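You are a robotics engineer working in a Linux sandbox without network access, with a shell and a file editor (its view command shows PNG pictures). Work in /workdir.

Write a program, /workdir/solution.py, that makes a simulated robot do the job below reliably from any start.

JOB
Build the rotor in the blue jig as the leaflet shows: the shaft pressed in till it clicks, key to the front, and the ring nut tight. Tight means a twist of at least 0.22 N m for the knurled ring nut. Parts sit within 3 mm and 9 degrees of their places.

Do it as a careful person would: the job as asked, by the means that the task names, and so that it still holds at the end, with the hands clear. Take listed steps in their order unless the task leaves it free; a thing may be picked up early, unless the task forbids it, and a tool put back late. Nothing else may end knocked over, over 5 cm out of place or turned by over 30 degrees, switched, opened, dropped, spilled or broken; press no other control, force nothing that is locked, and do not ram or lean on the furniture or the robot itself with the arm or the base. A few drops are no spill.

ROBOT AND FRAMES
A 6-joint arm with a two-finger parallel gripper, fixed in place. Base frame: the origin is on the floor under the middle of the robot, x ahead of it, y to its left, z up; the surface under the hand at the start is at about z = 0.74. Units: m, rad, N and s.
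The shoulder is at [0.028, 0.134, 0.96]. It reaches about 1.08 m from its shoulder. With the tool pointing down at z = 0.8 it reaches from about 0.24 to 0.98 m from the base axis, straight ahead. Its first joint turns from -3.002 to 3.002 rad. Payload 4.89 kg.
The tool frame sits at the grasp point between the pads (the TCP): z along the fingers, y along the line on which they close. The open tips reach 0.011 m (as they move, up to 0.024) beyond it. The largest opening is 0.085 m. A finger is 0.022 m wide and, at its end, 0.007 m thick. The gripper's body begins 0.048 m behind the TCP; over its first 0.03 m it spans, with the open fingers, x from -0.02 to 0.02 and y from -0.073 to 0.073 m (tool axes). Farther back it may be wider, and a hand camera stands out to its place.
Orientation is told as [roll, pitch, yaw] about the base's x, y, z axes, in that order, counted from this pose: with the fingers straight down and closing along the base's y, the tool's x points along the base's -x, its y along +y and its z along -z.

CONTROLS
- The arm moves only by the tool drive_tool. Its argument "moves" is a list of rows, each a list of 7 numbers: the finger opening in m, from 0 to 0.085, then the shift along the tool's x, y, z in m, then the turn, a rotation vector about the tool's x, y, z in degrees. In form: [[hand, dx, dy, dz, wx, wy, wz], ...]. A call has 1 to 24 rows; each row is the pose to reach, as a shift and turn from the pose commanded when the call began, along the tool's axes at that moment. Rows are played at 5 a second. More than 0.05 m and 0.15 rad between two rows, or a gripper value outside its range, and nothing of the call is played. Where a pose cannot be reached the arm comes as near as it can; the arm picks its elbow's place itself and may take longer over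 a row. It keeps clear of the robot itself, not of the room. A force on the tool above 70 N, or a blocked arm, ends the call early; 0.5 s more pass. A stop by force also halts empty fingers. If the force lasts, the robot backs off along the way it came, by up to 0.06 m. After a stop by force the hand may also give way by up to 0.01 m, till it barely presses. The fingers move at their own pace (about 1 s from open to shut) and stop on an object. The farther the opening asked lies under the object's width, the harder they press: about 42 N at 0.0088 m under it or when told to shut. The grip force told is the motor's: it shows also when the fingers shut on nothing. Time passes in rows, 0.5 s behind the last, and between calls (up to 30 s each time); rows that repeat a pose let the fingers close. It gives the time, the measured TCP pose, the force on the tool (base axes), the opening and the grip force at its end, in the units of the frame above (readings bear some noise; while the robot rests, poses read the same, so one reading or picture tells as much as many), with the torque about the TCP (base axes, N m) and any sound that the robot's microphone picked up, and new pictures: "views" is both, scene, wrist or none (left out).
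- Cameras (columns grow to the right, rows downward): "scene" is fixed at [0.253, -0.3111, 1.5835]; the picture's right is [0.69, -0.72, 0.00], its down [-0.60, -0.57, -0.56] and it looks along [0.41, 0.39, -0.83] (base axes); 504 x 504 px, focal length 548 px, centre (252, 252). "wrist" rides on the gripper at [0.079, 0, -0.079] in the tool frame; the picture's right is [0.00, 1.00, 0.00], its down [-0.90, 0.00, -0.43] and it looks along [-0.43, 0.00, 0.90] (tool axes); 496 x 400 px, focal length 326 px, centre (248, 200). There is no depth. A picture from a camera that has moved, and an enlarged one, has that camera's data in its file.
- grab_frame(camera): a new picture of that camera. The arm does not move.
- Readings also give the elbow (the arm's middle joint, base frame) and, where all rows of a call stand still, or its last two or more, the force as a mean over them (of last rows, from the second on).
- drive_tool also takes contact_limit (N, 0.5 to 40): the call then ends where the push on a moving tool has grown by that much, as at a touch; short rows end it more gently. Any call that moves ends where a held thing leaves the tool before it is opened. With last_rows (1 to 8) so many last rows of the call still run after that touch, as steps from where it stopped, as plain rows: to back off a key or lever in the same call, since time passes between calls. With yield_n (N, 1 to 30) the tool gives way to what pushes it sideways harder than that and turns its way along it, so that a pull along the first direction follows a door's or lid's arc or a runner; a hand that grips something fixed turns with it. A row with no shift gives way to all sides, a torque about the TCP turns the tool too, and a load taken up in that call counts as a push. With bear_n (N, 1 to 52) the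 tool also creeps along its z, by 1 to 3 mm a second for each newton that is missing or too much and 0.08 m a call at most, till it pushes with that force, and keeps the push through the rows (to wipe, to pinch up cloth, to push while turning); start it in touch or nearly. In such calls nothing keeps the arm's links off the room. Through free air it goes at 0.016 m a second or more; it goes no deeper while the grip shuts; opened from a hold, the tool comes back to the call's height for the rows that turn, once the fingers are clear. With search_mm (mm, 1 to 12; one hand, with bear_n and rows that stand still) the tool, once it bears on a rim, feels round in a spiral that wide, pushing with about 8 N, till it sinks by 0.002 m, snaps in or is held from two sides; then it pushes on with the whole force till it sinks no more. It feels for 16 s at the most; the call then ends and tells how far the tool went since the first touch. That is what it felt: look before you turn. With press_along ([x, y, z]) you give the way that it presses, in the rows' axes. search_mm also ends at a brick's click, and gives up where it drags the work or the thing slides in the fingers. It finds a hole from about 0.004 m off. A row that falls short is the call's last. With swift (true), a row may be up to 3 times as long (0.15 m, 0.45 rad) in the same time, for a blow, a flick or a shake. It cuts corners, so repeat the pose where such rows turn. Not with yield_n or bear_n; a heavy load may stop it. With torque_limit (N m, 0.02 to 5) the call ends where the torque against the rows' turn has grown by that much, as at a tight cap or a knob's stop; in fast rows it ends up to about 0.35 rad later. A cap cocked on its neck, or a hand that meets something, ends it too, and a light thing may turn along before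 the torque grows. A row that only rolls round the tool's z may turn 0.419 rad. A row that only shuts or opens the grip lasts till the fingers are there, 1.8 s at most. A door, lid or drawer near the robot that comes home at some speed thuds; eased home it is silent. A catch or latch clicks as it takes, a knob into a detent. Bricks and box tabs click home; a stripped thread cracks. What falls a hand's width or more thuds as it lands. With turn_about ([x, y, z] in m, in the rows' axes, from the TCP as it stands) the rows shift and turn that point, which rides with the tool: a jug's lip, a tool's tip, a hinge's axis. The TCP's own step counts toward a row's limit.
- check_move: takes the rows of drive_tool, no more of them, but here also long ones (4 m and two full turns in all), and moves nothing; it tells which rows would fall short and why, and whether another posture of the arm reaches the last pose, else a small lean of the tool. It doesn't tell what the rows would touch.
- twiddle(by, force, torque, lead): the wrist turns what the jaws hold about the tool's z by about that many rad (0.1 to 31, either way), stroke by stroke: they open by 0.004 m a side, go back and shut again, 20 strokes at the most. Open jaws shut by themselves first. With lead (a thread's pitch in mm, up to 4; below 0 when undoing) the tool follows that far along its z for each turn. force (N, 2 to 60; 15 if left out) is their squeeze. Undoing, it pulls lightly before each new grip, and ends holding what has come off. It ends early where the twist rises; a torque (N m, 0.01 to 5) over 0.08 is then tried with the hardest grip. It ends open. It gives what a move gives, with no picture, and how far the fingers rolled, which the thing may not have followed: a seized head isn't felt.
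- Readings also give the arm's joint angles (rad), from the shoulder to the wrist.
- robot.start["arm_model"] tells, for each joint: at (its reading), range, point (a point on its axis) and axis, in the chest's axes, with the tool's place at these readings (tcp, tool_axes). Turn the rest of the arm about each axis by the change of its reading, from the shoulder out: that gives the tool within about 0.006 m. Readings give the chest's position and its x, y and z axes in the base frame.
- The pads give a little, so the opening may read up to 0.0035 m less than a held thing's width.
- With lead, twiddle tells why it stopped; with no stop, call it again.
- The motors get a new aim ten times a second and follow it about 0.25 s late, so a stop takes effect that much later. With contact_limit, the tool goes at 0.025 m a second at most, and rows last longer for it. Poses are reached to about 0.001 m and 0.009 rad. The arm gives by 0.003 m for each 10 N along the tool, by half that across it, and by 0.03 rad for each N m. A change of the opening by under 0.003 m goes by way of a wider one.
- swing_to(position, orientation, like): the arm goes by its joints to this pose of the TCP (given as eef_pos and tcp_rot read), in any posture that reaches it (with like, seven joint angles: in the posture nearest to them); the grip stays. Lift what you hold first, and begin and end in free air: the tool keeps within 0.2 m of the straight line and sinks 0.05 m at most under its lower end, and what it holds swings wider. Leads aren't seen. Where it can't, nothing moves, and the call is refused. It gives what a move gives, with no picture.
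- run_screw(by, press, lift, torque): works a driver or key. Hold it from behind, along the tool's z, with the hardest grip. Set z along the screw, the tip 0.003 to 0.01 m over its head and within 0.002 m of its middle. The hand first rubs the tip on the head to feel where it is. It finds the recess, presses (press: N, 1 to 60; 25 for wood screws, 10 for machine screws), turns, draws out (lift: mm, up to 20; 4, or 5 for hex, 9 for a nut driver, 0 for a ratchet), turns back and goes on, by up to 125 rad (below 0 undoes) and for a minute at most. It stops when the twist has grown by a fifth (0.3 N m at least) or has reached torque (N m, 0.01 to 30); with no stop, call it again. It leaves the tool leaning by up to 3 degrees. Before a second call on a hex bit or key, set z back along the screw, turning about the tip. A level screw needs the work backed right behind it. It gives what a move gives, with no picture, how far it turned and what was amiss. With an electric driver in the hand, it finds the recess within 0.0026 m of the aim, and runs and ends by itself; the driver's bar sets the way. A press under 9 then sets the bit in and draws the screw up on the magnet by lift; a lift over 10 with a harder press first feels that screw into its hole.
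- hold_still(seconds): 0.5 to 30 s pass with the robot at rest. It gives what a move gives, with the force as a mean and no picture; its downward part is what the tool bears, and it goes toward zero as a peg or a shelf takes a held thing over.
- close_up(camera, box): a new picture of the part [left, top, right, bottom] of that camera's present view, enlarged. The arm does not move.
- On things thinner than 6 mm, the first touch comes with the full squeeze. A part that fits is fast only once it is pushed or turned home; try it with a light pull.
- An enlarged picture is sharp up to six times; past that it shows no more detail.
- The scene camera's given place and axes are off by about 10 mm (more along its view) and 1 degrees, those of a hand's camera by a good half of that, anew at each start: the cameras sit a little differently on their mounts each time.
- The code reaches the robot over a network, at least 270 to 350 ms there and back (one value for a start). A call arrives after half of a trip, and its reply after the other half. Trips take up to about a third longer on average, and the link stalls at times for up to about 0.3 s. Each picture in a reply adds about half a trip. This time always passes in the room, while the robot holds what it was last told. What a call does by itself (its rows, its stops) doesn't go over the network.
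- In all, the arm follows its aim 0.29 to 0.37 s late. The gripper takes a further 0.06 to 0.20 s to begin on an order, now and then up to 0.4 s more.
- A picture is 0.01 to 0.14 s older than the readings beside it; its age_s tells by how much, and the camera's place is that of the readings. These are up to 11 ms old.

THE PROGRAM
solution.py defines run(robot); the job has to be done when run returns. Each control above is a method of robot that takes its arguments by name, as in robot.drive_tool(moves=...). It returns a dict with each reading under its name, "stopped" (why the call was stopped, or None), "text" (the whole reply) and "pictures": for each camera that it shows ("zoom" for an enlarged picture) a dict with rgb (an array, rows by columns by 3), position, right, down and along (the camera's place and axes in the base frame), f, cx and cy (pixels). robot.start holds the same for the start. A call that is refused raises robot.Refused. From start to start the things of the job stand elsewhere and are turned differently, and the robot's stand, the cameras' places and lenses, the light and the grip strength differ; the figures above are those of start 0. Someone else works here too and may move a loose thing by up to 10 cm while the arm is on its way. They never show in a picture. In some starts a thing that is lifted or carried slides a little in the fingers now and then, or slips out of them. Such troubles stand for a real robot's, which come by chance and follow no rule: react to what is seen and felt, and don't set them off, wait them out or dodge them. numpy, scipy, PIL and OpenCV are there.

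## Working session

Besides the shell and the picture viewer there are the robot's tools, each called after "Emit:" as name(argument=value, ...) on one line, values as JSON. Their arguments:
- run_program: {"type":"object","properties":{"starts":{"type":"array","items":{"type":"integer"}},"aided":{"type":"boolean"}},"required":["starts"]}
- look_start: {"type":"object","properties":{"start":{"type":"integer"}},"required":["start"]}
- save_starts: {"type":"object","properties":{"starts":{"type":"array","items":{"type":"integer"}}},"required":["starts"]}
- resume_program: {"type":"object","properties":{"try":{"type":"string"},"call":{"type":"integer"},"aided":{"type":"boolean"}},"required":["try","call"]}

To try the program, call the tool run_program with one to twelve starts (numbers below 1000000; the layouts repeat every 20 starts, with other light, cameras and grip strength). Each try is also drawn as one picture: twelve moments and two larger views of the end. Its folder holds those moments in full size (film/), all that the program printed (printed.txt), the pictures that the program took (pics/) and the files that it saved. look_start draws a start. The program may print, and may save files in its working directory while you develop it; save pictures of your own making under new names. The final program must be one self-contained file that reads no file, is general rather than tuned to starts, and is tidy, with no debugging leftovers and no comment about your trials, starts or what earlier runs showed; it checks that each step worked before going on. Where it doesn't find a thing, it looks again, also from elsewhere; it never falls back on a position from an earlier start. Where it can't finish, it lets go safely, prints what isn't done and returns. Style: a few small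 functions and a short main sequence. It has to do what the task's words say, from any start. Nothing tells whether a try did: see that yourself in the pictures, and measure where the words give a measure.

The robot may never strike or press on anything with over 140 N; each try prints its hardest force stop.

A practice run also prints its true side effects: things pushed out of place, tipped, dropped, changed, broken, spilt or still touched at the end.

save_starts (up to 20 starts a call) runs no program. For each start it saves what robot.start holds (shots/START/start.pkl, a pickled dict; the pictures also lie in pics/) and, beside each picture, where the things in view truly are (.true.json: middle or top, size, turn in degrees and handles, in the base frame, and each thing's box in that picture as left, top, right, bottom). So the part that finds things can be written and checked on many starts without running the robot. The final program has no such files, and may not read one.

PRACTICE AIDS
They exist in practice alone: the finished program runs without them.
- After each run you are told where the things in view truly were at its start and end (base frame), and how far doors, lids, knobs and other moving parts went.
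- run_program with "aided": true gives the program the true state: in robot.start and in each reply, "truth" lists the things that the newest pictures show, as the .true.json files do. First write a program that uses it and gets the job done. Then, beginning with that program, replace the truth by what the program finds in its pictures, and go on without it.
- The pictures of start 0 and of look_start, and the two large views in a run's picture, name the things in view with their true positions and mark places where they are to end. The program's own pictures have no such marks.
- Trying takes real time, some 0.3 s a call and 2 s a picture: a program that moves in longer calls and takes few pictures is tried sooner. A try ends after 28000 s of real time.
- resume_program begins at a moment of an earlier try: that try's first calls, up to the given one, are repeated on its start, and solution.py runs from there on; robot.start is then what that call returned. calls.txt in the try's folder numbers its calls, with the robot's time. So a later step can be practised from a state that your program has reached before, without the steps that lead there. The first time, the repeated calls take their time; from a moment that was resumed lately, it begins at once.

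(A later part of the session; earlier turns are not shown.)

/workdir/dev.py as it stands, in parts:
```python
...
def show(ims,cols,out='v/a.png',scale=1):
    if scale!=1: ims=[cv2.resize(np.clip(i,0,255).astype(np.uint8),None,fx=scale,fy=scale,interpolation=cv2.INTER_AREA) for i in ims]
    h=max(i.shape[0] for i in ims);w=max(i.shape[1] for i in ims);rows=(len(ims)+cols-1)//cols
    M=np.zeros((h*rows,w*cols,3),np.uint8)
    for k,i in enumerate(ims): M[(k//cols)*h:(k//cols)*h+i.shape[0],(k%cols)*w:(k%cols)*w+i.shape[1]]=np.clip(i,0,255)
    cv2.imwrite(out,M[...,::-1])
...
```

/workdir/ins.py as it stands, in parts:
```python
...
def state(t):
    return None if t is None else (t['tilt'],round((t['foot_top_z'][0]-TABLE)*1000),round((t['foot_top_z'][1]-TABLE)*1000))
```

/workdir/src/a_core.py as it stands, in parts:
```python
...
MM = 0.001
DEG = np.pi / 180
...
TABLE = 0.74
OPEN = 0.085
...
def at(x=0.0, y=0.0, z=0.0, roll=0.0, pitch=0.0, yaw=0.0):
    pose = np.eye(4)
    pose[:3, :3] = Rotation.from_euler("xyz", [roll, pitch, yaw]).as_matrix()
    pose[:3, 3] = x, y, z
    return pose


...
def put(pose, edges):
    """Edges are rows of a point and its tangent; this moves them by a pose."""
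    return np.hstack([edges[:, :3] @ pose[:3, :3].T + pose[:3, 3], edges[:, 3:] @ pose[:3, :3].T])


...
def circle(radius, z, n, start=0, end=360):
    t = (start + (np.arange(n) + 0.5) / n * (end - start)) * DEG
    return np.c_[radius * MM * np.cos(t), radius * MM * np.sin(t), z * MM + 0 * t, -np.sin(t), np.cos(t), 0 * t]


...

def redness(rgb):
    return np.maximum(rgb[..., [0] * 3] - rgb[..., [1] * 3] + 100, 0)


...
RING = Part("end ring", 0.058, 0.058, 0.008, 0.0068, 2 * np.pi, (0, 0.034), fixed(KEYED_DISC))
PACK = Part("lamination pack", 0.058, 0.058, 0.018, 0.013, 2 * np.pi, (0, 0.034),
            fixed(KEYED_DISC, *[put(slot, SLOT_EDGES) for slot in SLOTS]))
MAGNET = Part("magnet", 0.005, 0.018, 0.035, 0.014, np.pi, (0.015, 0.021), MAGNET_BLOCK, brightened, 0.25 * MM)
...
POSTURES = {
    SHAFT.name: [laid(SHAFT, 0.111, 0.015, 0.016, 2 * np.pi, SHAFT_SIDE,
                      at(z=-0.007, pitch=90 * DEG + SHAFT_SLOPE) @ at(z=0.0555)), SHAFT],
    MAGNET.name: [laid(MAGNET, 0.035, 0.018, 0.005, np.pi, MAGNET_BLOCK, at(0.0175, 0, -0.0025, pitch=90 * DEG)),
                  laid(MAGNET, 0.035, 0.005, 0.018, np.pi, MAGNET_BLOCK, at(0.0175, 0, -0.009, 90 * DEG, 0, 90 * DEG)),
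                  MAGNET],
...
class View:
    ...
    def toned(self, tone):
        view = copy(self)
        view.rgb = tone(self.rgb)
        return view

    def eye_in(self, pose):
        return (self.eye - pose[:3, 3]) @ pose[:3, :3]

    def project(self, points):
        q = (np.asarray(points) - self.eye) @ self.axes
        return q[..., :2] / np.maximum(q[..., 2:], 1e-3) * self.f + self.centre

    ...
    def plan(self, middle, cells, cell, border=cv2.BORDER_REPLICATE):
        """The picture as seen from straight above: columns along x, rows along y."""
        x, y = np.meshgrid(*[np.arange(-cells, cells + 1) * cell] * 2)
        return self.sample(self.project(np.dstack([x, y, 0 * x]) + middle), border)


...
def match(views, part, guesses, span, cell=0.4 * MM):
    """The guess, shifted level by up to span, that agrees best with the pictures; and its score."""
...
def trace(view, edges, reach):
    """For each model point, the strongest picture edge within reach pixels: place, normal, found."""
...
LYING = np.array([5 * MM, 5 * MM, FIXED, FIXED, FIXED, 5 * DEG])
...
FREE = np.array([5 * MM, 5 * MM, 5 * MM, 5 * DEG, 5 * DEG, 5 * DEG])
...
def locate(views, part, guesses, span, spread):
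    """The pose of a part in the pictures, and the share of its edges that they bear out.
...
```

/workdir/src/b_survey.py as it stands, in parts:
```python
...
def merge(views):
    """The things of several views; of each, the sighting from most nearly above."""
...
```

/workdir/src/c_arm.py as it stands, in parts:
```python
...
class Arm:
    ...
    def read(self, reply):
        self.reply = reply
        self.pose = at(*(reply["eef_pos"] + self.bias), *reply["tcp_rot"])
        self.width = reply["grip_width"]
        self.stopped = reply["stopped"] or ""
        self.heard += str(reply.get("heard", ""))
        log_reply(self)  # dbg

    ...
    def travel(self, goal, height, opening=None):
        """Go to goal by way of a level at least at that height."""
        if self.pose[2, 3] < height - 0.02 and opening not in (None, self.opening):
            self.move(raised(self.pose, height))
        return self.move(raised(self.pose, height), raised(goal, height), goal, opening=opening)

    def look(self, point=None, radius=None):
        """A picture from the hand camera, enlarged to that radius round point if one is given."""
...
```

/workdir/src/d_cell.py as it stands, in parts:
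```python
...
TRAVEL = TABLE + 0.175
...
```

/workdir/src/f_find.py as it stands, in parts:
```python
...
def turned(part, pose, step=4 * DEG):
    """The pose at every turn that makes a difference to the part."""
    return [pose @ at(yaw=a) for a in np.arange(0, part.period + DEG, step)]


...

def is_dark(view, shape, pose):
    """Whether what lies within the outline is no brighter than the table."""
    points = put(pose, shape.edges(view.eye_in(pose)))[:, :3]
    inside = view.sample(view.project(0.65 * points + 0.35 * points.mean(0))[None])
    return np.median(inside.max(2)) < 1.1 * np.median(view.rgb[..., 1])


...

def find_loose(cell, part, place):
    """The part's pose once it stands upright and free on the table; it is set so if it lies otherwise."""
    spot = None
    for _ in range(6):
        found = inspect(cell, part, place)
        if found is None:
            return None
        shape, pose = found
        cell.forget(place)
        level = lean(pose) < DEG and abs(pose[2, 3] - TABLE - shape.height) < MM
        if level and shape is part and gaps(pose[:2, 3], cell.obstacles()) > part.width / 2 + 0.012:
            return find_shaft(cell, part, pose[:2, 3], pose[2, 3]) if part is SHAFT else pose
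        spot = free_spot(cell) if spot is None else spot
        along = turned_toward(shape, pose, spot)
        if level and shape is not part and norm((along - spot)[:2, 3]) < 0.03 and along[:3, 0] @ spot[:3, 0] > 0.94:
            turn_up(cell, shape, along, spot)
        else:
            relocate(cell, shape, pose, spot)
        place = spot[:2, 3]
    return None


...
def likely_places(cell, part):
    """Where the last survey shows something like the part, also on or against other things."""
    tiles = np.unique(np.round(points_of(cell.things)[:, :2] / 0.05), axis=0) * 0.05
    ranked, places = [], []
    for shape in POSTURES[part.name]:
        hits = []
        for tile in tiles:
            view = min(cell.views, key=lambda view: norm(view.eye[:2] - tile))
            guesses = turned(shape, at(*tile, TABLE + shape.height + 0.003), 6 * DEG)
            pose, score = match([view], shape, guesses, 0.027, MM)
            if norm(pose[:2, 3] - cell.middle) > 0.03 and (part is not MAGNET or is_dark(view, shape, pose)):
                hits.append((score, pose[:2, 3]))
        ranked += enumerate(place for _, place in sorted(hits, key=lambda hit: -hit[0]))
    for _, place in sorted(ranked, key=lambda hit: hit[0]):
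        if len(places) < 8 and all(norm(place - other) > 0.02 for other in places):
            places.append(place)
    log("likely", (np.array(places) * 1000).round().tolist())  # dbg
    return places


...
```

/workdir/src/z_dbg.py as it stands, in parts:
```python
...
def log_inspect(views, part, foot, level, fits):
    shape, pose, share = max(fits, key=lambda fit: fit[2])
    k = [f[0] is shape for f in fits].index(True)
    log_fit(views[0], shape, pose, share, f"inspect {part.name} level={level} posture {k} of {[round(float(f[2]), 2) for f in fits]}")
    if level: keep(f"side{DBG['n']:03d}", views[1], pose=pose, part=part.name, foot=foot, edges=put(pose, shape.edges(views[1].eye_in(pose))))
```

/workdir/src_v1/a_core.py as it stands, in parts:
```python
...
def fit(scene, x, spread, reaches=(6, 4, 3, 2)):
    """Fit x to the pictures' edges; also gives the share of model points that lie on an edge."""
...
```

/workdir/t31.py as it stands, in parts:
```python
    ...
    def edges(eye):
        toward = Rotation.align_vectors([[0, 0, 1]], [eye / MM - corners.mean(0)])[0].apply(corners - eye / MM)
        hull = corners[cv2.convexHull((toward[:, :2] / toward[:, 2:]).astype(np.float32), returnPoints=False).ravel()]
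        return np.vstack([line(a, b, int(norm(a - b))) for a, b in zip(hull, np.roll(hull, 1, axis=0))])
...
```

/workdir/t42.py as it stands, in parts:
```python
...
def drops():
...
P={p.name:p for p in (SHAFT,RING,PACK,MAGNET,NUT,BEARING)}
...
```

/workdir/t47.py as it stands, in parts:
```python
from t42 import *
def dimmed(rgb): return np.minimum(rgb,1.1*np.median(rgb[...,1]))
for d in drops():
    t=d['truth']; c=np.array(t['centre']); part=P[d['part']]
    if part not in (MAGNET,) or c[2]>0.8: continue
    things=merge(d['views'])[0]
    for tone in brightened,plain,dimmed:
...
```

```bash
cd /workdir && cat src/g_job.py src/z_dbg.py
```

```text
# ---------------------------------------------------------------- picking and carrying

def grip_pose(cell, part, pose, seat):
    """How to take the part so that the hand has room and the wrist can turn it onto its seat."""
    yaw, base = coords(pose)[5], from_above(part, at(*pose[:3, 3]))
    if part is SHAFT:
        return base @ at(yaw=np.clip(wrap(yaw + np.pi), -120 * DEG, 120 * DEG))
    if part is MAGNET:
        at_seat = wrap(coords(seat)[5], np.pi)
        return base @ at(yaw=at_seat + wrap(yaw - at_seat, np.pi))
    turn, obstacles = wrap(coords(seat)[5] - yaw, part.period), cell.obstacles()
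    choices = [a for a in np.arange(-115, 116, 5) * DEG if abs(wrap(a + turn)) < 116 * DEG]
    return base @ at(yaw=max(choices, key=lambda a: clearance(base @ at(yaw=a), part.width + 0.012, obstacles)
                             - 0.001 * (a ** 2 + wrap(a + turn) ** 2)))


def pick(cell, part, pose, seat):
    """Take the part; its pose in the hand, or None if it was not there to be taken."""
    arm, model = cell.arm, MAGNET_IN_TRAY if part is MAGNET else part
    hand = grip_pose(cell, part, pose, seat)
    log(f"grip {fmt(hand)} clearance {clearance(hand, part.width + 0.012, cell.obstacles()):.3f}")  # dbg
    arm.travel(at(z=part.grip + 0.012) @ hand, TRAVEL, part.width + 0.012)
    view = arm.look_at(part, pose)
    now, share = locate([view], model, [pose], 0.0015, LYING)
    log_fit(view, model, now, share, "near " + part.name)  # dbg
    if share < 0.5 or not arm.shift(*arm.miss(now @ inv(pose) @ hand), step=0.005, contact_limit=8):
        return None
    if not close_on(arm, part.width):
        return None
    held = inv(arm.pose) @ now
    held[1, 3] = 0
    return held


def in_hand(arm, part, held):
    """The part's present pose in the hand, or None if it has shifted too far to be fitted."""
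    if abs(arm.width - part.width) > 0.005:
        raise Slipped
    view = arm.look_at(part, arm.pose @ held)
    model, span, spread = (MAGNET_IN_HAND, 0, SAGGING) if part is MAGNET else (part, 0.004, FREE)
    pad = at(z=part.grip / 2 - tip_depth(part.width))
    slides = [at(z=-drop * MM) @ pad @ at(pitch=tilt * DEG) @ inv(pad)
              for drop in range(-2, 13, 2) for tilt in range(-16, 17, 2)]
    for guesses in [view.hand @ held], [view.hand @ slide @ held for slide in slides]:
        pose, share = locate([view], model, guesses, span, spread)
        log_fit(view, model, pose, share, f"held {part.name} {fmt(inv(view.hand) @ pose)} was {fmt(held)}")  # dbg
        if share > 0.75:
            break
    return inv(view.hand) @ pose if share > 0.6 else None


# ---------------------------------------------------------------- feeding a part onto its seat

def over(cell, part, seat):
    """The part's pose over its seat, clear of the shaft."""
    return raised(seat, cell.jig[2, 3] + (0 if part is SHAFT else SHAFT_RISE) + part.height + 0.006)


def feed(cell, part, seat, held, search):
    """Lower the held part as far toward its seat as the hand can go; False if it is caught on the way."""
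    arm, mouth = cell.arm, over(cell, part, seat)
    if part is MAGNET:
        mouth, seat = at(z=MAGNET.height + 0.005) @ seat, at(z=MAGNET.grip + 0.006) @ seat
    arm.move(over(cell, part, seat) @ inv(held), mouth @ inv(held))
    arm.trim(mouth @ inv(held), (held @ (0, 0, -part.height, 1))[:3])
    log("at mouth", arm.miss(mouth @ inv(held), (held @ (0, 0, -part.height, 1))[:3]) * 1000)  # dbg
    floor = max((seat @ inv(held))[2, 3], cell.jig[2, 3] + SHAFT_RISE - PALM + 0.005)
    slack = {SHAFT.name: 0.008, NUT.name: 0.016}.get(part.name, 0.003)
    arm.shift(z=floor - 0.002 - arm.pose[2, 3], step=0.003, contact_limit=10)
    log(f"short by {1000*(arm.pose[2,3]-floor):.1f}", arm.miss(mouth @ inv(held), (held @ (0, 0, -part.height, 1))[:3]) * 1000)  # dbg
    if search and arm.pose[2, 3] - floor > slack:
        arm.shift(rest=2, bear_n=12, search_mm=4)
        log(f"searched, short by {1000*(arm.pose[2,3]-floor):.1f}", arm.reply["text"])  # dbg
    return arm.pose[2, 3] - floor < slack


def press_home(cell):
    """Push the shaft harder by steps; True once its click was heard."""
    for _ in range(3):
        if not re.search("snap|click", cell.arm.heard):
            cell.arm.shift(z=-0.008, step=0.002, contact_limit=14)
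    return bool(re.search("snap|click", cell.arm.heard))


def tighten(cell):
    """Run the nut down its thread, then prove with a slow turn that it holds the twist."""
    arm = cell.arm
    low = at(*cell.middle, cell.jig[2, 3] + cell.stack + 0.0055 + tip_depth(NUT.width))
    for _ in range(6):
        arm.taken_at = None
        arm.read(arm.robot.twiddle(by=31, force=15, torque=TWIST, lead=THREAD_PITCH))
        resisted = arm.stopped
        arm.move(low, opening=NUT.width + 0.016, rest=1)
        arm.trim(low, (0, 0, 0))
        if resisted and close_on(arm, NUT.width):
            arm.taken_at = None
            arm.shift(yaw=-12 * DEG, step=0.003, torque_limit=TWIST)
            log("proof", arm.reply["text"].replace("\n", " | "))  # dbg
            if "torque" in arm.stopped:
                return True
    raise Unfinished("the ring nut did not come tight")


def bring(cell, part, pose, seat):
    """Pick the part up, feed it onto its seat, make it fast and let go; False if that did not come about."""
    arm = cell.arm
    held = pick(cell, part, pose, seat)
    if held is None:
        return False
    seat = turned_toward(part, seat, held)
    height = (over(cell, part, seat) @ inv(held))[2, 3]
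    arm.travel(over(cell, part, seat) @ inv(held), height + 0.01)
    arm.heard = ""
    for attempt in range(3):
        held = in_hand(arm, part, held)
        if held is None:
            break
        make_fast = {SHAFT.name: press_home, NUT.name: tighten}.get(part.name, lambda cell: True)
        if feed(cell, part, seat, held, search=attempt > 0) and make_fast(cell):
            let_go(arm)
            return True
        arm.move(raised(arm.pose, height), step=0.005, contact_limit=20)
    set_down(arm, arm.taken_at)
    return False


# ---------------------------------------------------------------- the steps and their checks

def attempt(cell, part, pose, seat):
    """One go at fitting a part; it ends with the open hand over the jig."""
    try:
        done = bring(cell, part, find(cell, part) if pose is None else pose, seat)
    except Slipped:
        log("SLIPPED", part.name)  # dbg
        done, cell.arm.taken_at = False, None
    cell.arm.travel(at(*cell.middle, TRAVEL), TRAVEL)
    return done


def on_jig(cell, part, seat):
    """The part's pose on its seat or caught above it, or None if it is not on the jig."""
    model = part if part is SHAFT else only(part, beside_shaft)
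    view = cell.arm.look_at(part, at(z=0.01) @ seat, 0.012)
    room = 0.02 if part is SHAFT else over(cell, part, seat)[2, 3] - seat[2, 3] - 0.02
    caught = [guess for z in np.arange(0, room, 0.003) for guess in turned(part, at(z=z) @ seat)]
    for guesses in [seat], caught or [seat]:
        pose, share = locate([view], model, guesses, MM, LEVEL)
        log_fit(view, model, pose, share, f"seated {part.name} " + fmt(inv(seat) @ pose))  # dbg
        if share > 0.6 and pose[2, 3] > seat[2, 3] - 0.003:
            return pose
    return None


def fit(cell, part, height):
    """Fit a part with its top at that height over the jig; its pose there."""
    seat, pose = cell.jig @ at(z=height), None
    for _ in range(ATTEMPTS):
        done = attempt(cell, part, pose, seat)
        pose = on_jig(cell, part, seat)
        if pose is None:
            cell.survey()
        elif pose[2, 3] - seat[2, 3] < 0.003 and (done or part is not SHAFT):
            return pose
        elif done and part in (SHAFT, NUT):
            break
    raise Unfinished(f"the {part.name} does not sit in its place")


def fit_shaft(cell):
    fit(cell, SHAFT, SHAFT_RISE)
    cell.stack = COLLAR


def stack(cell, part):
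    cell.top = fit(cell, part, cell.stack + part.height)
    cell.stack += part.height


def in_slot(cell, slot):
    """Whether the slot's rim lies open to view, and whether a magnet's end shows in it between two dark gaps."""
    view = cell.arm.look_at(SLOT_RIM, slot)
    rim, share = locate([view], SLOT_RIM, [slot], MM, LYING)
    across = np.array([[rim @ (x * MM, y * MM, -MM, 1) for x in np.linspace(-2.6, 2.6, 27)] for y in range(-6, 7, 2)])
    level = view.sample(view.project(across[..., :3])).mean(2) + 3
    ridge = level[:, 11:16].mean(1) / np.maximum(level[:, :7].min(1), level[:, -7:].min(1))
    log_fit(view, SLOT_RIM, rim, share, f"slot ridge {np.sort(ridge)[1]:.1f} rim " + fmt(inv(slot) @ rim))  # dbg
    return share > 0.8, np.sort(ridge)[1] > 2


def push_flush(cell, slot):
    """Push a magnet that stands proud down into its slot with the shut finger tips."""
    arm = cell.arm
    hand = at(*slot[:2, 3], slot[2, 3] + tip_depth(0), yaw=wrap(coords(slot)[5], np.pi))
    arm.travel(at(z=MAGNET.height) @ hand, TRAVEL, 0)
    arm.move(hand, step=0.003, contact_limit=10)


def fit_magnet(cell, slot):
    slot = at(*cell.middle, cell.jig[2, 3] + cell.stack, yaw=coords(cell.top)[5]) @ slot
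    for _ in range(ATTEMPTS):
        done = attempt(cell, MAGNET, None, at(z=-MM) @ slot)
        flush, filled = in_slot(cell, slot)
        if not flush:
            if find_loose(cell, MAGNET, slot[:2, 3]) is None:
                push_flush(cell, slot)
            cell.arm.travel(at(*cell.middle, TRAVEL), TRAVEL, MAGNET.width + 0.012)
            flush, filled = in_slot(cell, slot)
        if flush and (done or filled):
            return
        if done:
            break
        cell.survey()
    raise Unfinished("a magnet does not sit in its slot")


def withdraw(arm):
    """Set down whatever is still held and take the open hand well clear."""
    with suppress(Slipped, arm.robot.Refused):
        if arm.taken_at is not None:
            set_down(arm, arm.taken_at)
    let_go(arm)
    arm.travel(raised(arm.pose, TRAVEL + 0.1), TRAVEL + 0.1, OPEN)


def run(robot):
    cell = Cell(robot)
    steps = [("find the jig", calibrate), ("shaft", fit_shaft), ("lower end ring", stack, RING),
             ("lower pack", stack, PACK), ("upper pack", stack, PACK),
             *[(f"magnet {k + 1}", fit_magnet, slot) for k, slot in enumerate(SLOTS)],
             ("upper end ring", stack, RING), ("ring nut", stack, NUT), ("ball bearing", stack, BEARING)]
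    try:
        while steps:
            _, step, *arguments = steps[0]
            step(cell, *arguments)
            steps.pop(0)
        print("The rotor is built.")
    except (Unfinished, Slipped, robot.Refused) as problem:
        print(f"Stopped: {problem}. Not done: {', '.join(step[0] for step in steps)}.")
    withdraw(cell.arm)


np.set_printoptions(precision=2, suppress=True, linewidth=200)
DBG = {"n": 0, "blobs": False, "truth": [], "file": open("log.txt", "w")}
def log(*text): print(*text, file=DBG["file"], flush=True)
def fmt(p): return str(np.round(coords(p) / np.r_[[MM] * 3, [DEG] * 3], 1).tolist())
def log_reply(arm):
    r = arm.reply
    known = ("t", "eef_pos", "tcp_rot", "force", "moment", "grip_width", "grasp_force", "joint angles", "elbow", "chest position", "chest axes", "text", "pictures", "truth", "arm_model", "stopped", "joints allow a turn about the tool's z of", "mean force")
    extra = {k: v for k, v in r.items() if k not in known and not k.startswith("stopped")}
    log(f"   t={r['t']} {fmt(arm.pose)} F{r['force']} M{r['moment']} w={1000*r['grip_width']:.1f} g={r['grasp_force']}", (r["stopped"] or "")[:90], extra or "")
def log_view(arm, view, reply):
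    DBG["truth"] = reply.get("truth") or []
    if isinstance(DBG["truth"], dict): DBG["truth"] = DBG["truth"].get("things", [])
    view.truth = DBG["truth"]
def log_blob(kind, place, size, fill, tint, light):
    if DBG["blobs"]: log("blob", kind, (place * 1000).round(), (size * 1000).round(), round(fill, 2), np.median(tint, axis=0), np.percentile(light, [10, 50, 90]))
import pickle
def keep(path, view, **more):
    v = copy(view); v.rgb = cv2.imencode(".png", view.rgb.clip(0, 255).astype(np.uint8))[1]
    pickle.dump(dict(view=vars(v), **more), open(path + ".pkl", "wb"))
def log_things(cell, views):
    DBG["s"] = DBG.get("s", 0) + 1
    for k, v in enumerate(views): keep(f"survey{DBG['s']:02d}_{k}", v, truth=getattr(v, "truth", None))
    log("things", DBG["s"], [(t.kind, (t.place * 1000).round().astype(int).tolist()) for t in cell.things])
def log_fit(view, part, pose, share, name, save=True):
    DBG["n"] += save
    true = ""
    try:
        near = [t for t in DBG["truth"] if "centre" in t and any(w in name and w in t["name"] for w in ("shaft", "end ring", "pack", "magnet", "nut", "bearing"))]
        if near:
            t = min(near, key=lambda t: norm(np.array(t["centre"]) - pose[:3, 3]))
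            true = f" TRUE {(np.array(t['centre']) * 1000).round(1).tolist()} top {t['foot_top_z'][1] * 1000:.0f} yaw {t['yaw']} tilt {t['tilt']}"
    except Exception as e:
        true = repr(e)
    text = f"fit{DBG['n']:03d} {name}: {fmt(pose)} share {share:.2f}{true}"
    log(text)
    if save: keep(f"fit{DBG['n']:03d}", view, pose=pose, share=share, name=name, line=text, edges=put(pose, part.edges(view.eye_in(pose))))
def log_inspect(views, part, foot, level, fits):
    shape, pose, share = max(fits, key=lambda fit: fit[2])
    k = [f[0] is shape for f in fits].index(True)
    log_fit(views[0], shape, pose, share, f"inspect {part.name} level={level} posture {k} of {[round(float(f[2]), 2) for f in fits]}")
    if level: keep(f"side{DBG['n']:03d}", views[1], pose=pose, part=part.name, foot=foot, edges=put(pose, shape.edges(views[1].eye_in(pose))))
```

```bash
cd /workdir && cat dev.py ins.py t51.py t52.py t53.py lg.sh harness/inject.py harness/recover.py; nproc; ls runs
```

```text
import json,glob,pickle,sys,time
from PIL import Image
exec(''.join(open(f).read() for f in sorted(glob.glob('/workdir/src/*.py'))))
np.set_printoptions(precision=3,suppress=True,linewidth=160)
def pic(path):
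    d=json.load(open(path[:-4]+'.json')); d['rgb']=np.array(Image.open(path).convert('RGB')); return d
def draw(v,E,k=1):
    im=cv2.resize(v.rgb.clip(0,255).astype(np.uint8),None,fx=k,fy=k,interpolation=cv2.INTER_CUBIC)
    for u in v.project(E[:,:3]): cv2.circle(im,tuple(np.round(((u+.5)*k-.5)*8).astype(int).tolist()),8,(255,0,0),-1,cv2.LINE_AA,3)
    return im
def show(ims,cols,out='v/a.png',scale=1):
    if scale!=1: ims=[cv2.resize(np.clip(i,0,255).astype(np.uint8),None,fx=scale,fy=scale,interpolation=cv2.INTER_AREA) for i in ims]
    h=max(i.shape[0] for i in ims);w=max(i.shape[1] for i in ims);rows=(len(ims)+cols-1)//cols
    M=np.zeros((h*rows,w*cols,3),np.uint8)
    for k,i in enumerate(ims): M[(k//cols)*h:(k//cols)*h+i.shape[0],(k%cols)*w:(k%cols)*w+i.shape[1]]=np.clip(i,0,255)
    cv2.imwrite(out,M[...,::-1])
def unkeep(path):
    d=pickle.load(open(path,'rb')); v=View.__new__(View); v.__dict__.update(d['view']); v.rgb=cv2.imdecode(v.rgb,1).astype(np.float32); d['view']=v; d['file']=path
    if ' was ' in d.get('name',''):
        d['was']=at(*np.array(eval(d['name'].split(' was ')[1]))*np.r_[[MM]*3,[DEG]*3])
    return d
def load_run(run,key=''):
    out=[unkeep(f) for f in sorted(glob.glob(f'/workdir/runs/{run}/fit*.pkl'))]
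    return [d for d in out if d['name'].startswith(key)]
from dev import *
import re
P={p.name:p for p in (SHAFT,RING,PACK,MAGNET,NUT,BEARING)}
KEY={'shaft':'shaft','end ring':'end ring','lamination pack':'pack','magnet':'magnet','ring nut':'nut','ball bearing':'bearing'}
def cases(pattern):
    for f in sorted(glob.glob(f'runs/{pattern}/side*.pkl')):
        b=unkeep(f); a=unkeep(f.replace('side','fit'))
        part=P[b['part']]
        near=[t for v in (a['view'],b['view']) for t in v.truth if KEY[part.name] in t['name'] and 'centre' in t and norm(np.array(t['centre'][:2])-b['foot'][:2])<0.022]
        t=min(near,key=lambda t:norm(np.array(t['centre'][:2])-b['foot'][:2])) if near else None
        yield dict(id=f[5:].replace('_start','_').replace('/side',':')[:-4],views=[a['view'],b['view']],part=part,foot=b['foot'],truth=t,pose=b['pose'],line=a['line'])
def overlay(v,shape,pose):
    e=put(pose,shape.edges(v.eye_in(pose))); slop=max(1,shape.slop*v.f/norm(v.eye-pose[:3,3]))
    pl,n,f=trace(v.toned(shape.tone),e,round(2*slop)); u=v.project(e[:,:3]); ok=f&(abs(((u-pl)*n).sum(1))<slop)
    im=v.rgb.clip(0,255).astype(np.uint8).copy()
    for p,o in zip(u,ok): cv2.circle(im,tuple(np.round(p*8).astype(int).tolist()),7,(0,255,0) if o else (255,0,0),-1,cv2.LINE_AA,3)
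    return im
def state(t):
    return None if t is None else (t['tilt'],round((t['foot_top_z'][0]-TABLE)*1000),round((t['foot_top_z'][1]-TABLE)*1000))
from ins import *
import collections
R=pickle.load(open('v/m0.pkl','rb'))+pickle.load(open('v/m1.pkl','rb'))
C=collections.defaultdict(list)
for c in R:
    st=state(c['truth'])
    if c['part']=='shaft' and st and st[0]==95: st=(95,0,0)
    C[c['part'],st].append(c)
for k in sorted(C,key=str):
    print(k,len(C[k]))
    for M in 'ABS':
        row=[]
        for level in True,False:
            b=[(max(f[M] for f in c['r'][level]),int(np.argmax([f[M] for f in c['r'][level]])),sorted(f[M] for f in c['r'][level])[-2],c['id'][4:]) for c in C[k]]
            b.sort()
            row.append('min %.2f max %.2f (%s) p%s 2nd %.2f'%(b[0][0],b[-1][0],b[-1][3] if k[1] is None else b[0][3],sorted(set(x[1] for x in b)),max(x[2] for x in b)) + (' next '+str([round(float(x[0]),2) for x in b[-4:-1]]) if k[1] is None else ''))
        print('   ',M,' | '.join(row))
from ins import *
R={c['id']:c for c in pickle.load(open('v/m0.pkl','rb'))+pickle.load(open('v/m1.pkl','rb'))}
ims=[]
for c in cases('012_*'):
    r=R[c['id']]
    if c['part'] is not MAGNET: continue
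    for level in True,False:
        k=int(np.argmax([f['A']+f['B'] for f in r['r'][level]])); f=r['r'][level][k]
        if (c['truth'] is None and f['A']+f['B']>1.45 and c['id'][4:] not in('13:092','14:029')) or (c['id'][4:]=='13:088' and level):
            print(c['id'],level,k,'A %.2f B %.2f S %.2f'%(f['A'],f['B'],f['S']),f['dark'],fmt(f['pose']))
            s=POSTURES['magnet'][k]._replace(slop=0.6*MM)
            ims+=[overlay(v,s,f['pose'])[60:340,108:388] for v in c['views']]
show(ims,6,scale=0.9)
from ins import *
R={c['id']:c for c in pickle.load(open('v/m0.pkl','rb'))+pickle.load(open('v/m1.pkl','rb'))}
rows=[]
for c in cases('012_*'):
    r=R[c['id']]
    if c['part'] is not MAGNET: continue
    for level in True,False:
        k=int(np.argmax([f['A']+f['B'] for f in r['r'][level]])); f=r['r'][level][k]
        if f['A']+f['B']<1.45: continue
        o=[]
        for v in c['views']:
            col=v.plan(f['pose'][:3,3],3,0.3*MM).mean((0,1)); tab=np.median(v.rgb,axis=(0,1))
            o+=[col[1]/tab[1],col[0]/col[1]]
        rows.append((c['truth'] is not None,k,c['id'],o,tab[0]/tab[1]))
        if level: break
for t in True,False:
    for k in range(3):
        a=np.array([r[3]+[r[4]] for r in rows if r[0]==t and r[1]==k])
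        if len(a): print(t,k,len(a),'min',a.min(0),'max',a.max(0))
print([(r[2],np.round(r[3],2)) for r in rows if not r[0]])
#!/bin/bash
# compact log: lg.sh run [pattern]
grep -E "${2:-^(DROP|RESULT|SLIPPED|likely|relocate|turn up|fit[0-9]+ (inspect|find|near))|above 70|blocked|fell short}" runs/$1/log.txt | sed -E 's/([0-9][0-9])\.[0-9]([],])/\1\2/g; s/np.float64//g; s/inspect (ball |ring |end |lamination )?//; s/level=True/L/; s/level=False/F/; s/posture /p/; s/ top [0-9]+ yaw [-0-9.]+//; s/, /,/g; s/ share [0-9.]+ TRUE/ T/' | sed -E "s,\{.stops so far.*,," | cut -c1-${3:-170}


import random
class Dropper:
    """Practice only: opens the fingers in mid-carry."""
    def __init__(self, robot):
        self.robot, self.armed, self.rng = robot, False, random.Random(int(abs(float(np.sum(robot.start["pictures"]["wrist"]["rgb"], dtype=np.int64)))))
    def __getattr__(self, name):
        return getattr(self.robot, name)
    def drive_tool(self, moves, **kw):
        if self.armed and len(moves) > 5 and moves[0][0] == 0 and "contact_limit" not in kw and moves[1][3] < -0.01:
            self.armed = False
            k = self.rng.randint(2, len(moves) - 1)
            rows = [list(r) for r in moves[:k + 4]]
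            for r in rows[k:]:
                r[0] = self.width + 0.012
            reply = dict(self.robot.drive_tool(moves=rows))
            reply["stopped"] = "the held thing left the tool (INJECTED at row %d of %d)" % (k, len(moves))
            return reply
        reply = self.robot.drive_tool(moves=moves, **kw)
        self.width = reply["grip_width"]
        return reply


def run(robot):
    robot = Dropper(robot)
    cell = Cell(robot)
    arm = cell.arm
    calibrate(cell)
    J = cell.jig
    seats = {SHAFT.name: J @ at(z=SHAFT_RISE), MAGNET.name: J @ at(z=0.049) @ SLOTS[0]}
    plan = robot.rng.choice([[SHAFT, MAGNET], [MAGNET, NUT], [NUT, RING], [PACK, SHAFT], [MAGNET, BEARING]])
    for part in plan:
        seat = seats.get(part.name, J @ at(z=0.02))
        try:
            pose = find(cell, part)
        except Unfinished:
            print("NOT FOUND", part.name); continue
        others = [p for p in cell.places(part.name) if norm(p - pose[:2, 3]) > 0.02]
        for k in range(3):
            try:
                held = pick(cell, part, pose, seat)
                if held is None:
                    print("PICK FAILED", part.name)
                else:
                    robot.armed = True
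                    goal = over(cell, part, turned_toward(part, seat, held)) @ inv(held) @ at(0.03, 0.06)
                    arm.travel(goal, goal[2, 3] + 0.01)
            except Slipped:
                pass
            robot.armed, arm.taken_at = False, None
            t0 = arm.reply["t"]
            pose = None
            for again in range(2):
                cell.survey()
                state = {t["name"] + str(t["centre"]): (np.round(np.array(t["centre"]) - np.r_[cell.middle, TABLE], 3).tolist(), t["tilt"]) for v in cell.views for t in v.truth if part.name.split()[-1] in t["name"] and (part is not RING or "end" in t["name"]) and not (part is MAGNET and t["centre"][2] == 0.761 and t["tilt"] == 0)}
                log("DROP", part.name, list(state.values()))
                try:
                    for place in cell.places("stand") if part is SHAFT else []:
                        pose = find_shaft(cell, part, place)
                    for place in likely_places(cell, part) if pose is None else []:
                        if all(norm(place - p) > 0.02 for p in others) and (pose := find_loose(cell, part, place)) is not None:
                            break
                    break
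                except Slipped:
                    log("SLIPPED"); arm.taken_at = None
            log("RESULT", part.name, None if pose is None else fmt(pose))
            print(part.name, list(state.values()), "->", None if pose is None else "ok", round(arm.reply["t"] - t0))
            if pose is None:
                break
    withdraw(arm)
2
002_start0
003_start0
004_start0
005_start0
006_start0
007_start0
008_start1
008_start2
008_start3
008_start4
009_start5
009_start6
009_start7
009_start8
010_start5
010_start6
010_start7
010_start8
011_start10
011_start11
011_start12
011_start13
011_start14
011_start15
011_start16
011_start9
012_start10
012_start11
012_start12
012_start13
012_start14
012_start9
```

```bash
cd /workdir && cat t50.py; ls v/*.pkl
```

```text
from ins import *
def metricB(views,s,pose,slop):
    f=[trace(v.toned(s.tone),put(pose,s.edges(v.eye_in(pose))),max(1,round(slop*v.f/norm(v.eye-pose[:3,3]))))[2] for v in views]
    return np.concatenate(f).mean()
out=[]
for n,c in enumerate(cases(sys.argv[1])):
    if n%2!=int(sys.argv[2]): continue
    r={}
    for level in True,False:
        shapes=POSTURES[c['part'].name]
        fits=[(s,*fit_near(c['views'],s,c['foot'],level)) for s in shapes]
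        r[level]=[dict(pose=p,A=sh,B=metricB(c['views'],s,p,0.5*MM),S=match(c['views'],s,[p],MM,0.7*MM)[1],dark=is_dark(c['views'][0],s,p)) for s,p,sh in fits]
    out.append(dict(id=c['id'],part=c['part'].name,truth=c['truth'],r=r))
pickle.dump(out,open(f'v/m{sys.argv[2]}.pkl','wb'))
v/m0.pkl
v/m1.pkl
```

```bash
cd /workdir && cat > t54.py <<'EOF'
from ins import *
import collections
R=pickle.load(open('v/m0.pkl','rb'))+pickle.load(open('v/m1.pkl','rb'))
C=collections.defaultdict(list)
for c in R:
    st=state(c['truth'])
    if c['part']=='shaft' and st and st[0]==95: st=(95,0,0)
    C[c['part'],st].append(c)
for k in sorted(C,key=str):
    row=[]
    for level in True,False:
        b=sorted((max((f['A']+f['B'])/2 for f in c['r'][level]),int(np.argmax([f['A']+f['B'] for f in c['r'][level]]))) for c in C[k])
        row.append('min %.2f max %.2f p%s'%(b[0][0],b[-1][0],sorted(set(x[1] for x in b))))
    print(k,len(C[k]),' | '.join(row))
EOF
python3 t54.py
```

```text
('lamination pack', (0, 0, 18)) 5 min 1.00 max 1.00 p[0] | min 1.00 max 1.00 p[0]
('lamination pack', (9, 0, 27)) 1 min 0.58 max 0.58 p[0] | min 0.97 max 0.97 p[0]
('lamination pack', None) 4 min 0.24 max 0.67 p[1] | min 0.53 max 0.66 p[0, 1]
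('magnet', (0, 0, 35)) 10 min 0.62 max 0.95 p[2] | min 0.72 max 0.99 p[2]
('magnet', (0, 4, 39)) 10 min 0.70 max 0.81 p[1, 2] | min 0.83 max 0.96 p[2]
('magnet', (180, 0, 35)) 1 min 0.95 max 0.95 p[2] | min 0.95 max 0.95 p[2]
('magnet', (90, 0, 18)) 6 min 0.97 max 1.00 p[1] | min 0.71 max 0.99 p[1, 2]
('magnet', (90, 0, 5)) 19 min 0.81 max 1.00 p[0] | min 0.87 max 1.00 p[0]
('magnet', None) 22 min 0.00 max 0.95 p[0, 1, 2] | min 0.00 max 0.95 p[0, 1, 2]
('ring nut', (0, 0, 13)) 7 min 0.97 max 0.99 p[0] | min 0.96 max 0.99 p[0]
('ring nut', (0, 10, 23)) 1 min 0.57 max 0.57 p[1] | min 0.96 max 0.96 p[0]
('ring nut', (180, 0, 13)) 4 min 0.99 max 1.00 p[1] | min 0.99 max 1.00 p[1]
('ring nut', (90, -6, 40)) 1 min 0.95 max 0.95 p[2] | min 0.99 max 0.99 p[2]
('ring nut', None) 10 min 0.36 max 0.99 p[0, 1, 2] | min 0.40 max 0.99 p[0, 1, 2]
('shaft', (0, 0, 111)) 6 min 0.83 max 0.92 p[1] | min 0.85 max 0.93 p[1]
('shaft', (104, -8, 43)) 1 min 0.63 max 0.63 p[0] | min 0.97 max 0.97 p[0]
('shaft', (95, 0, 0)) 9 min 0.82 max 0.98 p[0] | min 0.71 max 0.99 p[0]
('shaft', None) 14 min 0.28 max 0.53 p[0, 1] | min 0.34 max 0.59 p[0, 1]
```

```bash
cd /workdir && cat t42.py; python3 t53.py
```

```text
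from dev import *
# offline sanity: two-view fit on drop data (zoom from above + survey view), slot ridge, likely places
import re,types
def drops():
    for f in sorted(glob.glob('runs/011_*/drop*.pkl')):
        d=unkeep(f)
        key={'shaft':'shaft','end ring':'end ring','lamination pack':'pack','magnet':'magnet','ring nut':'nut','ball bearing':'bearing'}[d['part']]
        if key not in d['truth']['name'] or d['truth']['centre'][2]<0.7: continue
        n=re.search(r'drop(\d+)',f).group(1)
        d['views']=[unkeep(f[:f.index('drop')]+f'survey{n}_{k}.pkl')['view'] for k in range(3)]
        txt=open(f[:f.index('drop')]+'log.txt').read()
        d['jig']=np.array(eval(re.search(r' jig (\[.*?\]) rms',txt).group(1))[:2])*MM
        yield d
P={p.name:p for p in (SHAFT,RING,PACK,MAGNET,NUT,BEARING)}
seen={}
if __name__=='__main__':
  for d in drops():
    t=d['truth']; c=np.array(t['centre']); part=P[d['part']]
    key=(d['part'],t['tilt'],round(c[2],3)); seen[key]=seen.get(key,0)+1
    if seen[key]>1: continue
    cell=types.SimpleNamespace(views=d['views'],things=merge(d['views'])[0],middle=d['jig'])
    t0=time.time(); pl=likely_places(cell,part); t1=time.time()
    rank=[k for k,p in enumerate(pl) if norm(p-c[:2])<0.015]
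    out=[]
    for level in True,False:
        fits=[(k,*fit_near([d['view']],s,np.r_[c[:2]+0.006,TABLE],level)) for k,s in enumerate(POSTURES[part.name])]
        out.append([round(float(f[2]),2) for f in fits])
    print(key,'rank',rank,'of',len(pl),out,'%.0fs %.0fs'%(t1-t0,time.time()-t1),flush=True)
True 0 19 min [0.479 0.957 0.524 0.962 0.671] max [0.972 1.054 0.899 1.068 0.75 ]
True 1 7 min [0.465 0.949 0.545 0.965 0.667] max [1.735 1.002 1.764 1.014 0.716]
True 2 19 min [0.385 0.931 0.404 0.942 0.667] max [0.92  1.054 0.846 1.07  0.745]
False 0 1 min [0.905 0.939 0.811 0.951 0.693] max [0.905 0.939 0.811 0.951 0.693]
False 1 3 min [0.741 0.64  0.722 0.62  0.681] max [0.756 0.678 0.787 0.657 0.734]
False 2 4 min [0.242 0.801 0.38  0.791 0.679] max [0.863 0.973 0.924 0.974 0.704]
[('012_13:053', array([0.74, 0.64, 0.75, 0.62], dtype=float32)), ('012_13:076', array([0.76, 0.68, 0.72, 0.66], dtype=float32)), ('012_13:082', array([0.24, 0.8 , 0.92, 0.79], dtype=float32)), ('012_13:092', array([0.85, 0.97, 0.75, 0.97], dtype=float32)), ('012_14:025', array([0.47, 0.96, 0.38, 0.94], dtype=float32)), ('012_14:027', array([0.75, 0.68, 0.79, 0.65], dtype=float32)), ('012_14:029', array([0.86, 0.97, 0.62, 0.97], dtype=float32)), ('012_9:023', array([0.9 , 0.94, 0.81, 0.95], dtype=float32))]
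```

```bash
cd /workdir && cp -r src src_v4a && python3 - <<'EOF'
import re
p='src/f_find.py'; s=open(p).read()
old=s[s.index('def is_dark'):s.index('def find_loose')]
new='''def has_colour(cell, view, part, pose):
    """Whether the top face has the part's colour; only a magnet's plain outline needs this proof."""
    red, green, _ = view.plan(pose[:3, 3], 3, 0.3 * MM).mean((0, 1)) / np.median(cell.views[0].rgb, axis=(0, 1))
    return part is not MAGNET or (red > 1.18 * green and green < 2)


def fit_near(views, shape, foot, level):
    """The shape's best pose near foot, and its merit: lying level there, or else raised and tilted."""
    rises, tilts = ([0], [0]) if level else (np.arange(0, 0.03, 0.004), np.arange(-24, 25, 8) * DEG)
    guesses = [guess for z in rises for guess in turned(shape, at(*foot) @ at(z=z + shape.height), 8 * DEG)]
    pose, _ = match(views, shape, guesses, 0.015, MM)
    guesses = [pose @ at(z=z, roll=a, pitch=b) for z in ([0] if level else [0, -0.003, 0.003]) for a in tilts for b in tilts]
    pose, _ = match(views, shape, guesses, 0.004, 0.7 * MM)
    pose, share = locate(views, shape._replace(slop=0.6 * MM), turned(shape, pose), 0.0015, LYING if level else FREE)
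    backed = [trace(view.toned(shape.tone), put(pose, shape.edges(view.eye_in(pose))), view.pixels(0.5 * MM, pose))[2]
              for view in views]
    return pose, (share + np.concatenate(backed).mean()) / 2 - (0 if level else 0.08)


def inspect(cell, part, place):
    """Look at a place from two sides: the way the part lies there and its pose, or None.

    A pack has all the edges of an end ring, so it is fitted as well when a ring is sought.
    """
    shapes, views, fits = POSTURES[part.name] + [PACK] * (part is RING), [], []
    foot = np.r_[place, cell.jig[2, 3] + cell.stack if norm(place - cell.middle) < 0.03 else TABLE]
    for yaw in -50 * DEG, 50 * DEG:
        cell.arm.travel(at(*place, TRAVEL, yaw=yaw), TRAVEL, OPEN)
        views.append(cell.arm.look(foot + (0, 0, 0.01), max(shape.length for shape in shapes) / 2 + 0.02))
    for level in True, False:
        fits += [(shape, *fit_near(views, shape, foot, level)) for shape in shapes]
        shape, pose, merit = max(fits, key=lambda fit: fit[2])
        log_inspect(views, part, foot, level, fits)  # dbg
        if merit > 0.9:
            break
    genuine = shape.name == part.name and all(has_colour(cell, view, part, pose) for view in views)
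    return (shape, pose) if merit > 0.78 and genuine else None


'''
s=s.replace(old,new)
s=s.replace('(part is not MAGNET or is_dark(view, shape, pose))','has_colour(cell, view, part, pose)')
open(p,'w').write(s)
p='src/a_core.py'; s=open(p).read()
s=s.replace('''    def project(self, points):''','''    def pixels(self, length, pose):
        """How many pixels, one at least, that length spans at the pose."""
        return max(1, round(length * self.f / norm(self.eye - pose[:3, 3])))

    def project(self, points):''')
open(p,'w').write(s)
EOF
cat > t55.py <<'EOF'
from t42 import *
for d in drops():
    if d['part']!='magnet': continue
    t=d['truth']; c=np.array(t['centre']); part=P[d['part']]
    cell=types.SimpleNamespace(views=d['views'],things=merge(d['views'])[0],middle=d['jig'])
    t0=time.time(); pl=likely_places(cell,part); t1=time.time()
    rank=[k for k,p in enumerate(pl) if norm(p-c[:2])<0.015]
    v=min(d['views'],key=lambda v:norm(v.eye[:2]-c[:2]))
    top=np.r_[c[:2],t['foot_top_z'][1]]
    col=v.plan(top,3,.3*MM).mean((0,1))/np.median(d['views'][0].rgb,axis=(0,1))
    print(d['file'][5:],t['tilt'],t['foot_top_z'],(c[:2]-d['jig']).round(3),'rank',rank,'of',len(pl),'r/g %.2f g %.2f'%(col[0]/col[1],col[1]),'%.0fs'%(t1-t0),flush=True)
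EOF
python3 t55.py
```

```text
011_start13/drop04_0.pkl 90 [0.74, 0.758] [ 0.101 -0.256] rank [] of 8 r/g 1.36 g 0.59 10s
011_start13/drop06_0.pkl 90 [0.74, 0.753] [-0.114 -0.301] rank [2] of 8 r/g 1.39 g 0.36 8s
011_start13/drop08_0.pkl 0 [0.792, 0.827] [-0.014  0.015] rank [] of 8 r/g 1.40 g 0.66 8s
011_start13/drop10_0.pkl 180 [0.74, 0.775] [ 0.034 -0.19 ] rank [] of 8 r/g 1.37 g 0.69 8s
011_start16/drop05_0.pkl 11 [0.744, 0.779] [ 0.06  -0.285] rank [5] of 8 r/g 1.40 g 0.59 5s
011_start16/drop07_0.pkl 90 [0.74, 0.745] [-0.179 -0.194] rank [0] of 8 r/g 1.44 g 0.45 6s
```

```bash
cd /workdir && cat > t56.py <<'EOF'
from t42 import *
ims=[]
for d in drops():
    if d['part']!='magnet': continue
    t=d['truth']; c=np.array(t['centre']); part=P[d['part']]
    cell=types.SimpleNamespace(views=d['views'],things=merge(d['views'])[0],middle=d['jig'])
    pl=likely_places(cell,part)
    v=min(d['views'],key=lambda v:norm(v.eye[:2]-c[:2]))
    im=v.rgb.copy()
    for k,p in enumerate(pl):
        u=v.project(np.r_[p,TABLE+0.02]).round().astype(int); cv2.circle(im,tuple(u.tolist()),10,(255,0,0),1); cv2.putText(im,str(k),(int(u[0])+10,int(u[1])),0,.4,(255,255,0))
    u=v.project(c).round().astype(int); cv2.circle(im,tuple(u.tolist()),18,(0,255,255),1)
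    ims.append(im)
show(ims,3)
EOF
python3 t56.py
```

```text
(no output)
```

View /workdir/v/a.png

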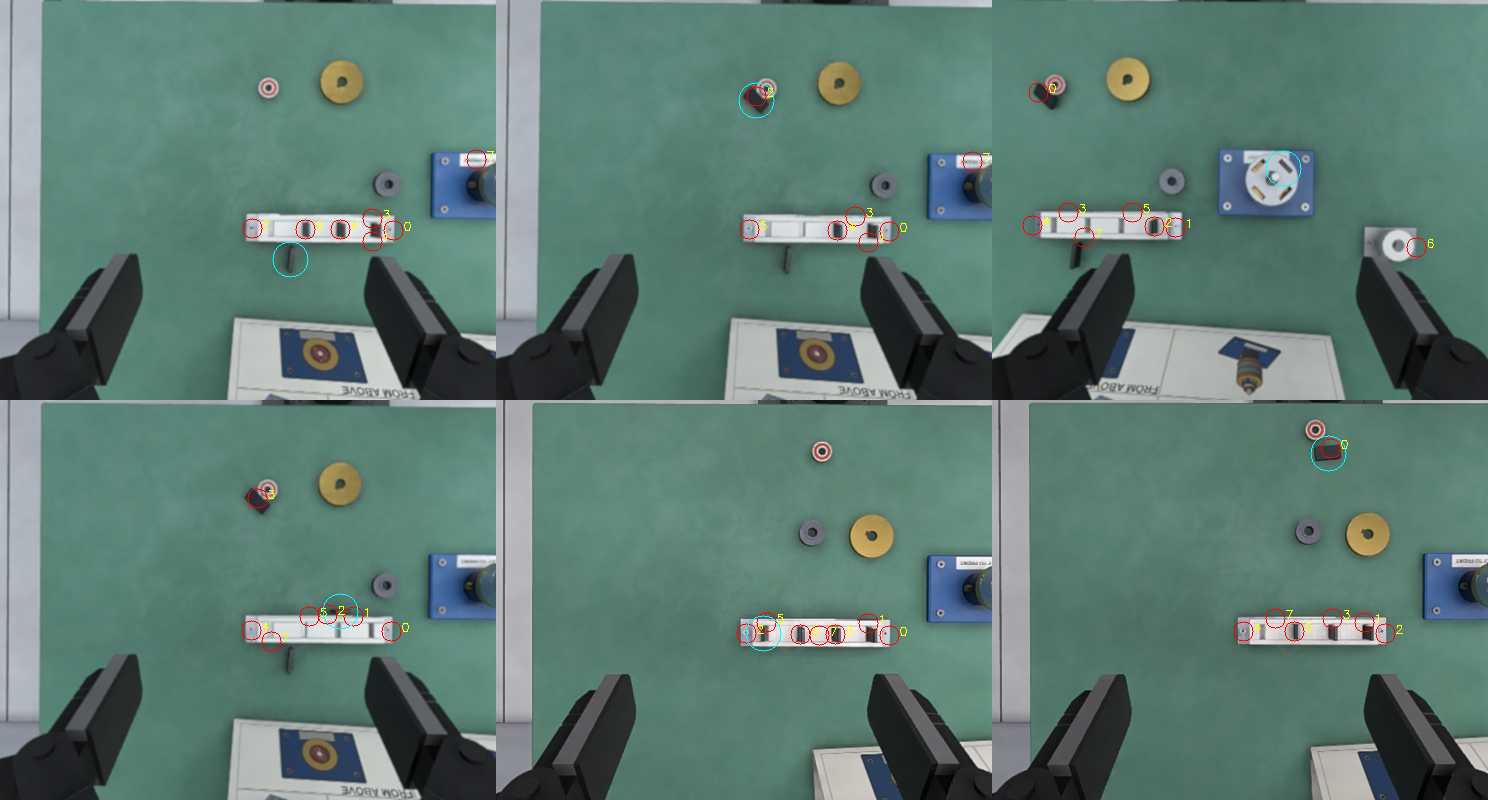

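```bash
cd /workdir && python3 - <<'EOF'
p='src/f_find.py'; s=open(p).read()
s=s.replace('''    ranked, places = [], []
''','''    views = [view.toned(dimmed if part is MAGNET else plain) for view in cell.views]
    ranked, places = [], []
''')
s=s.replace('''            view = min(cell.views, key=lambda view: norm(view.eye[:2] - tile))
''','''            k = np.argmin([norm(view.eye[:2] - tile) for view in views])
''')
s=s.replace("match([view], shape, guesses, 0.027, MM)","match([views[k]], shape, guesses, 0.027, MM)")
s=s.replace("and has_colour(cell, view, part, pose):\n                hits","and has_colour(cell, cell.views[k], part, pose):\n                hits")
open(p,'w').write(s)
p='src/a_core.py'; s=open(p).read()
s=s.replace('''def redness(rgb):''','''def dimmed(rgb):
    return np.minimum(rgb, np.median(rgb, axis=(0, 1)))


def redness(rgb):''')
open(p,'w').write(s)
EOF
python3 t55.py; python3 t56.py
```

```text
011_start13/drop04_0.pkl 90 [0.74, 0.758] [ 0.101 -0.256] rank [1] of 8 r/g 1.36 g 0.59 7s
011_start13/drop06_0.pkl 90 [0.74, 0.753] [-0.114 -0.301] rank [0] of 8 r/g 1.39 g 0.36 6s
011_start13/drop08_0.pkl 0 [0.792, 0.827] [-0.014  0.015] rank [] of 8 r/g 1.40 g 0.66 7s
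011_start13/drop10_0.pkl 180 [0.74, 0.775] [ 0.034 -0.19 ] rank [1] of 8 r/g 1.37 g 0.69 7s
011_start16/drop05_0.pkl 11 [0.744, 0.779] [ 0.06  -0.285] rank [5] of 8 r/g 1.40 g 0.59 6s
011_start16/drop07_0.pkl 90 [0.74, 0.745] [-0.179 -0.194] rank [0] of 8 r/g 1.44 g 0.45 7s
```

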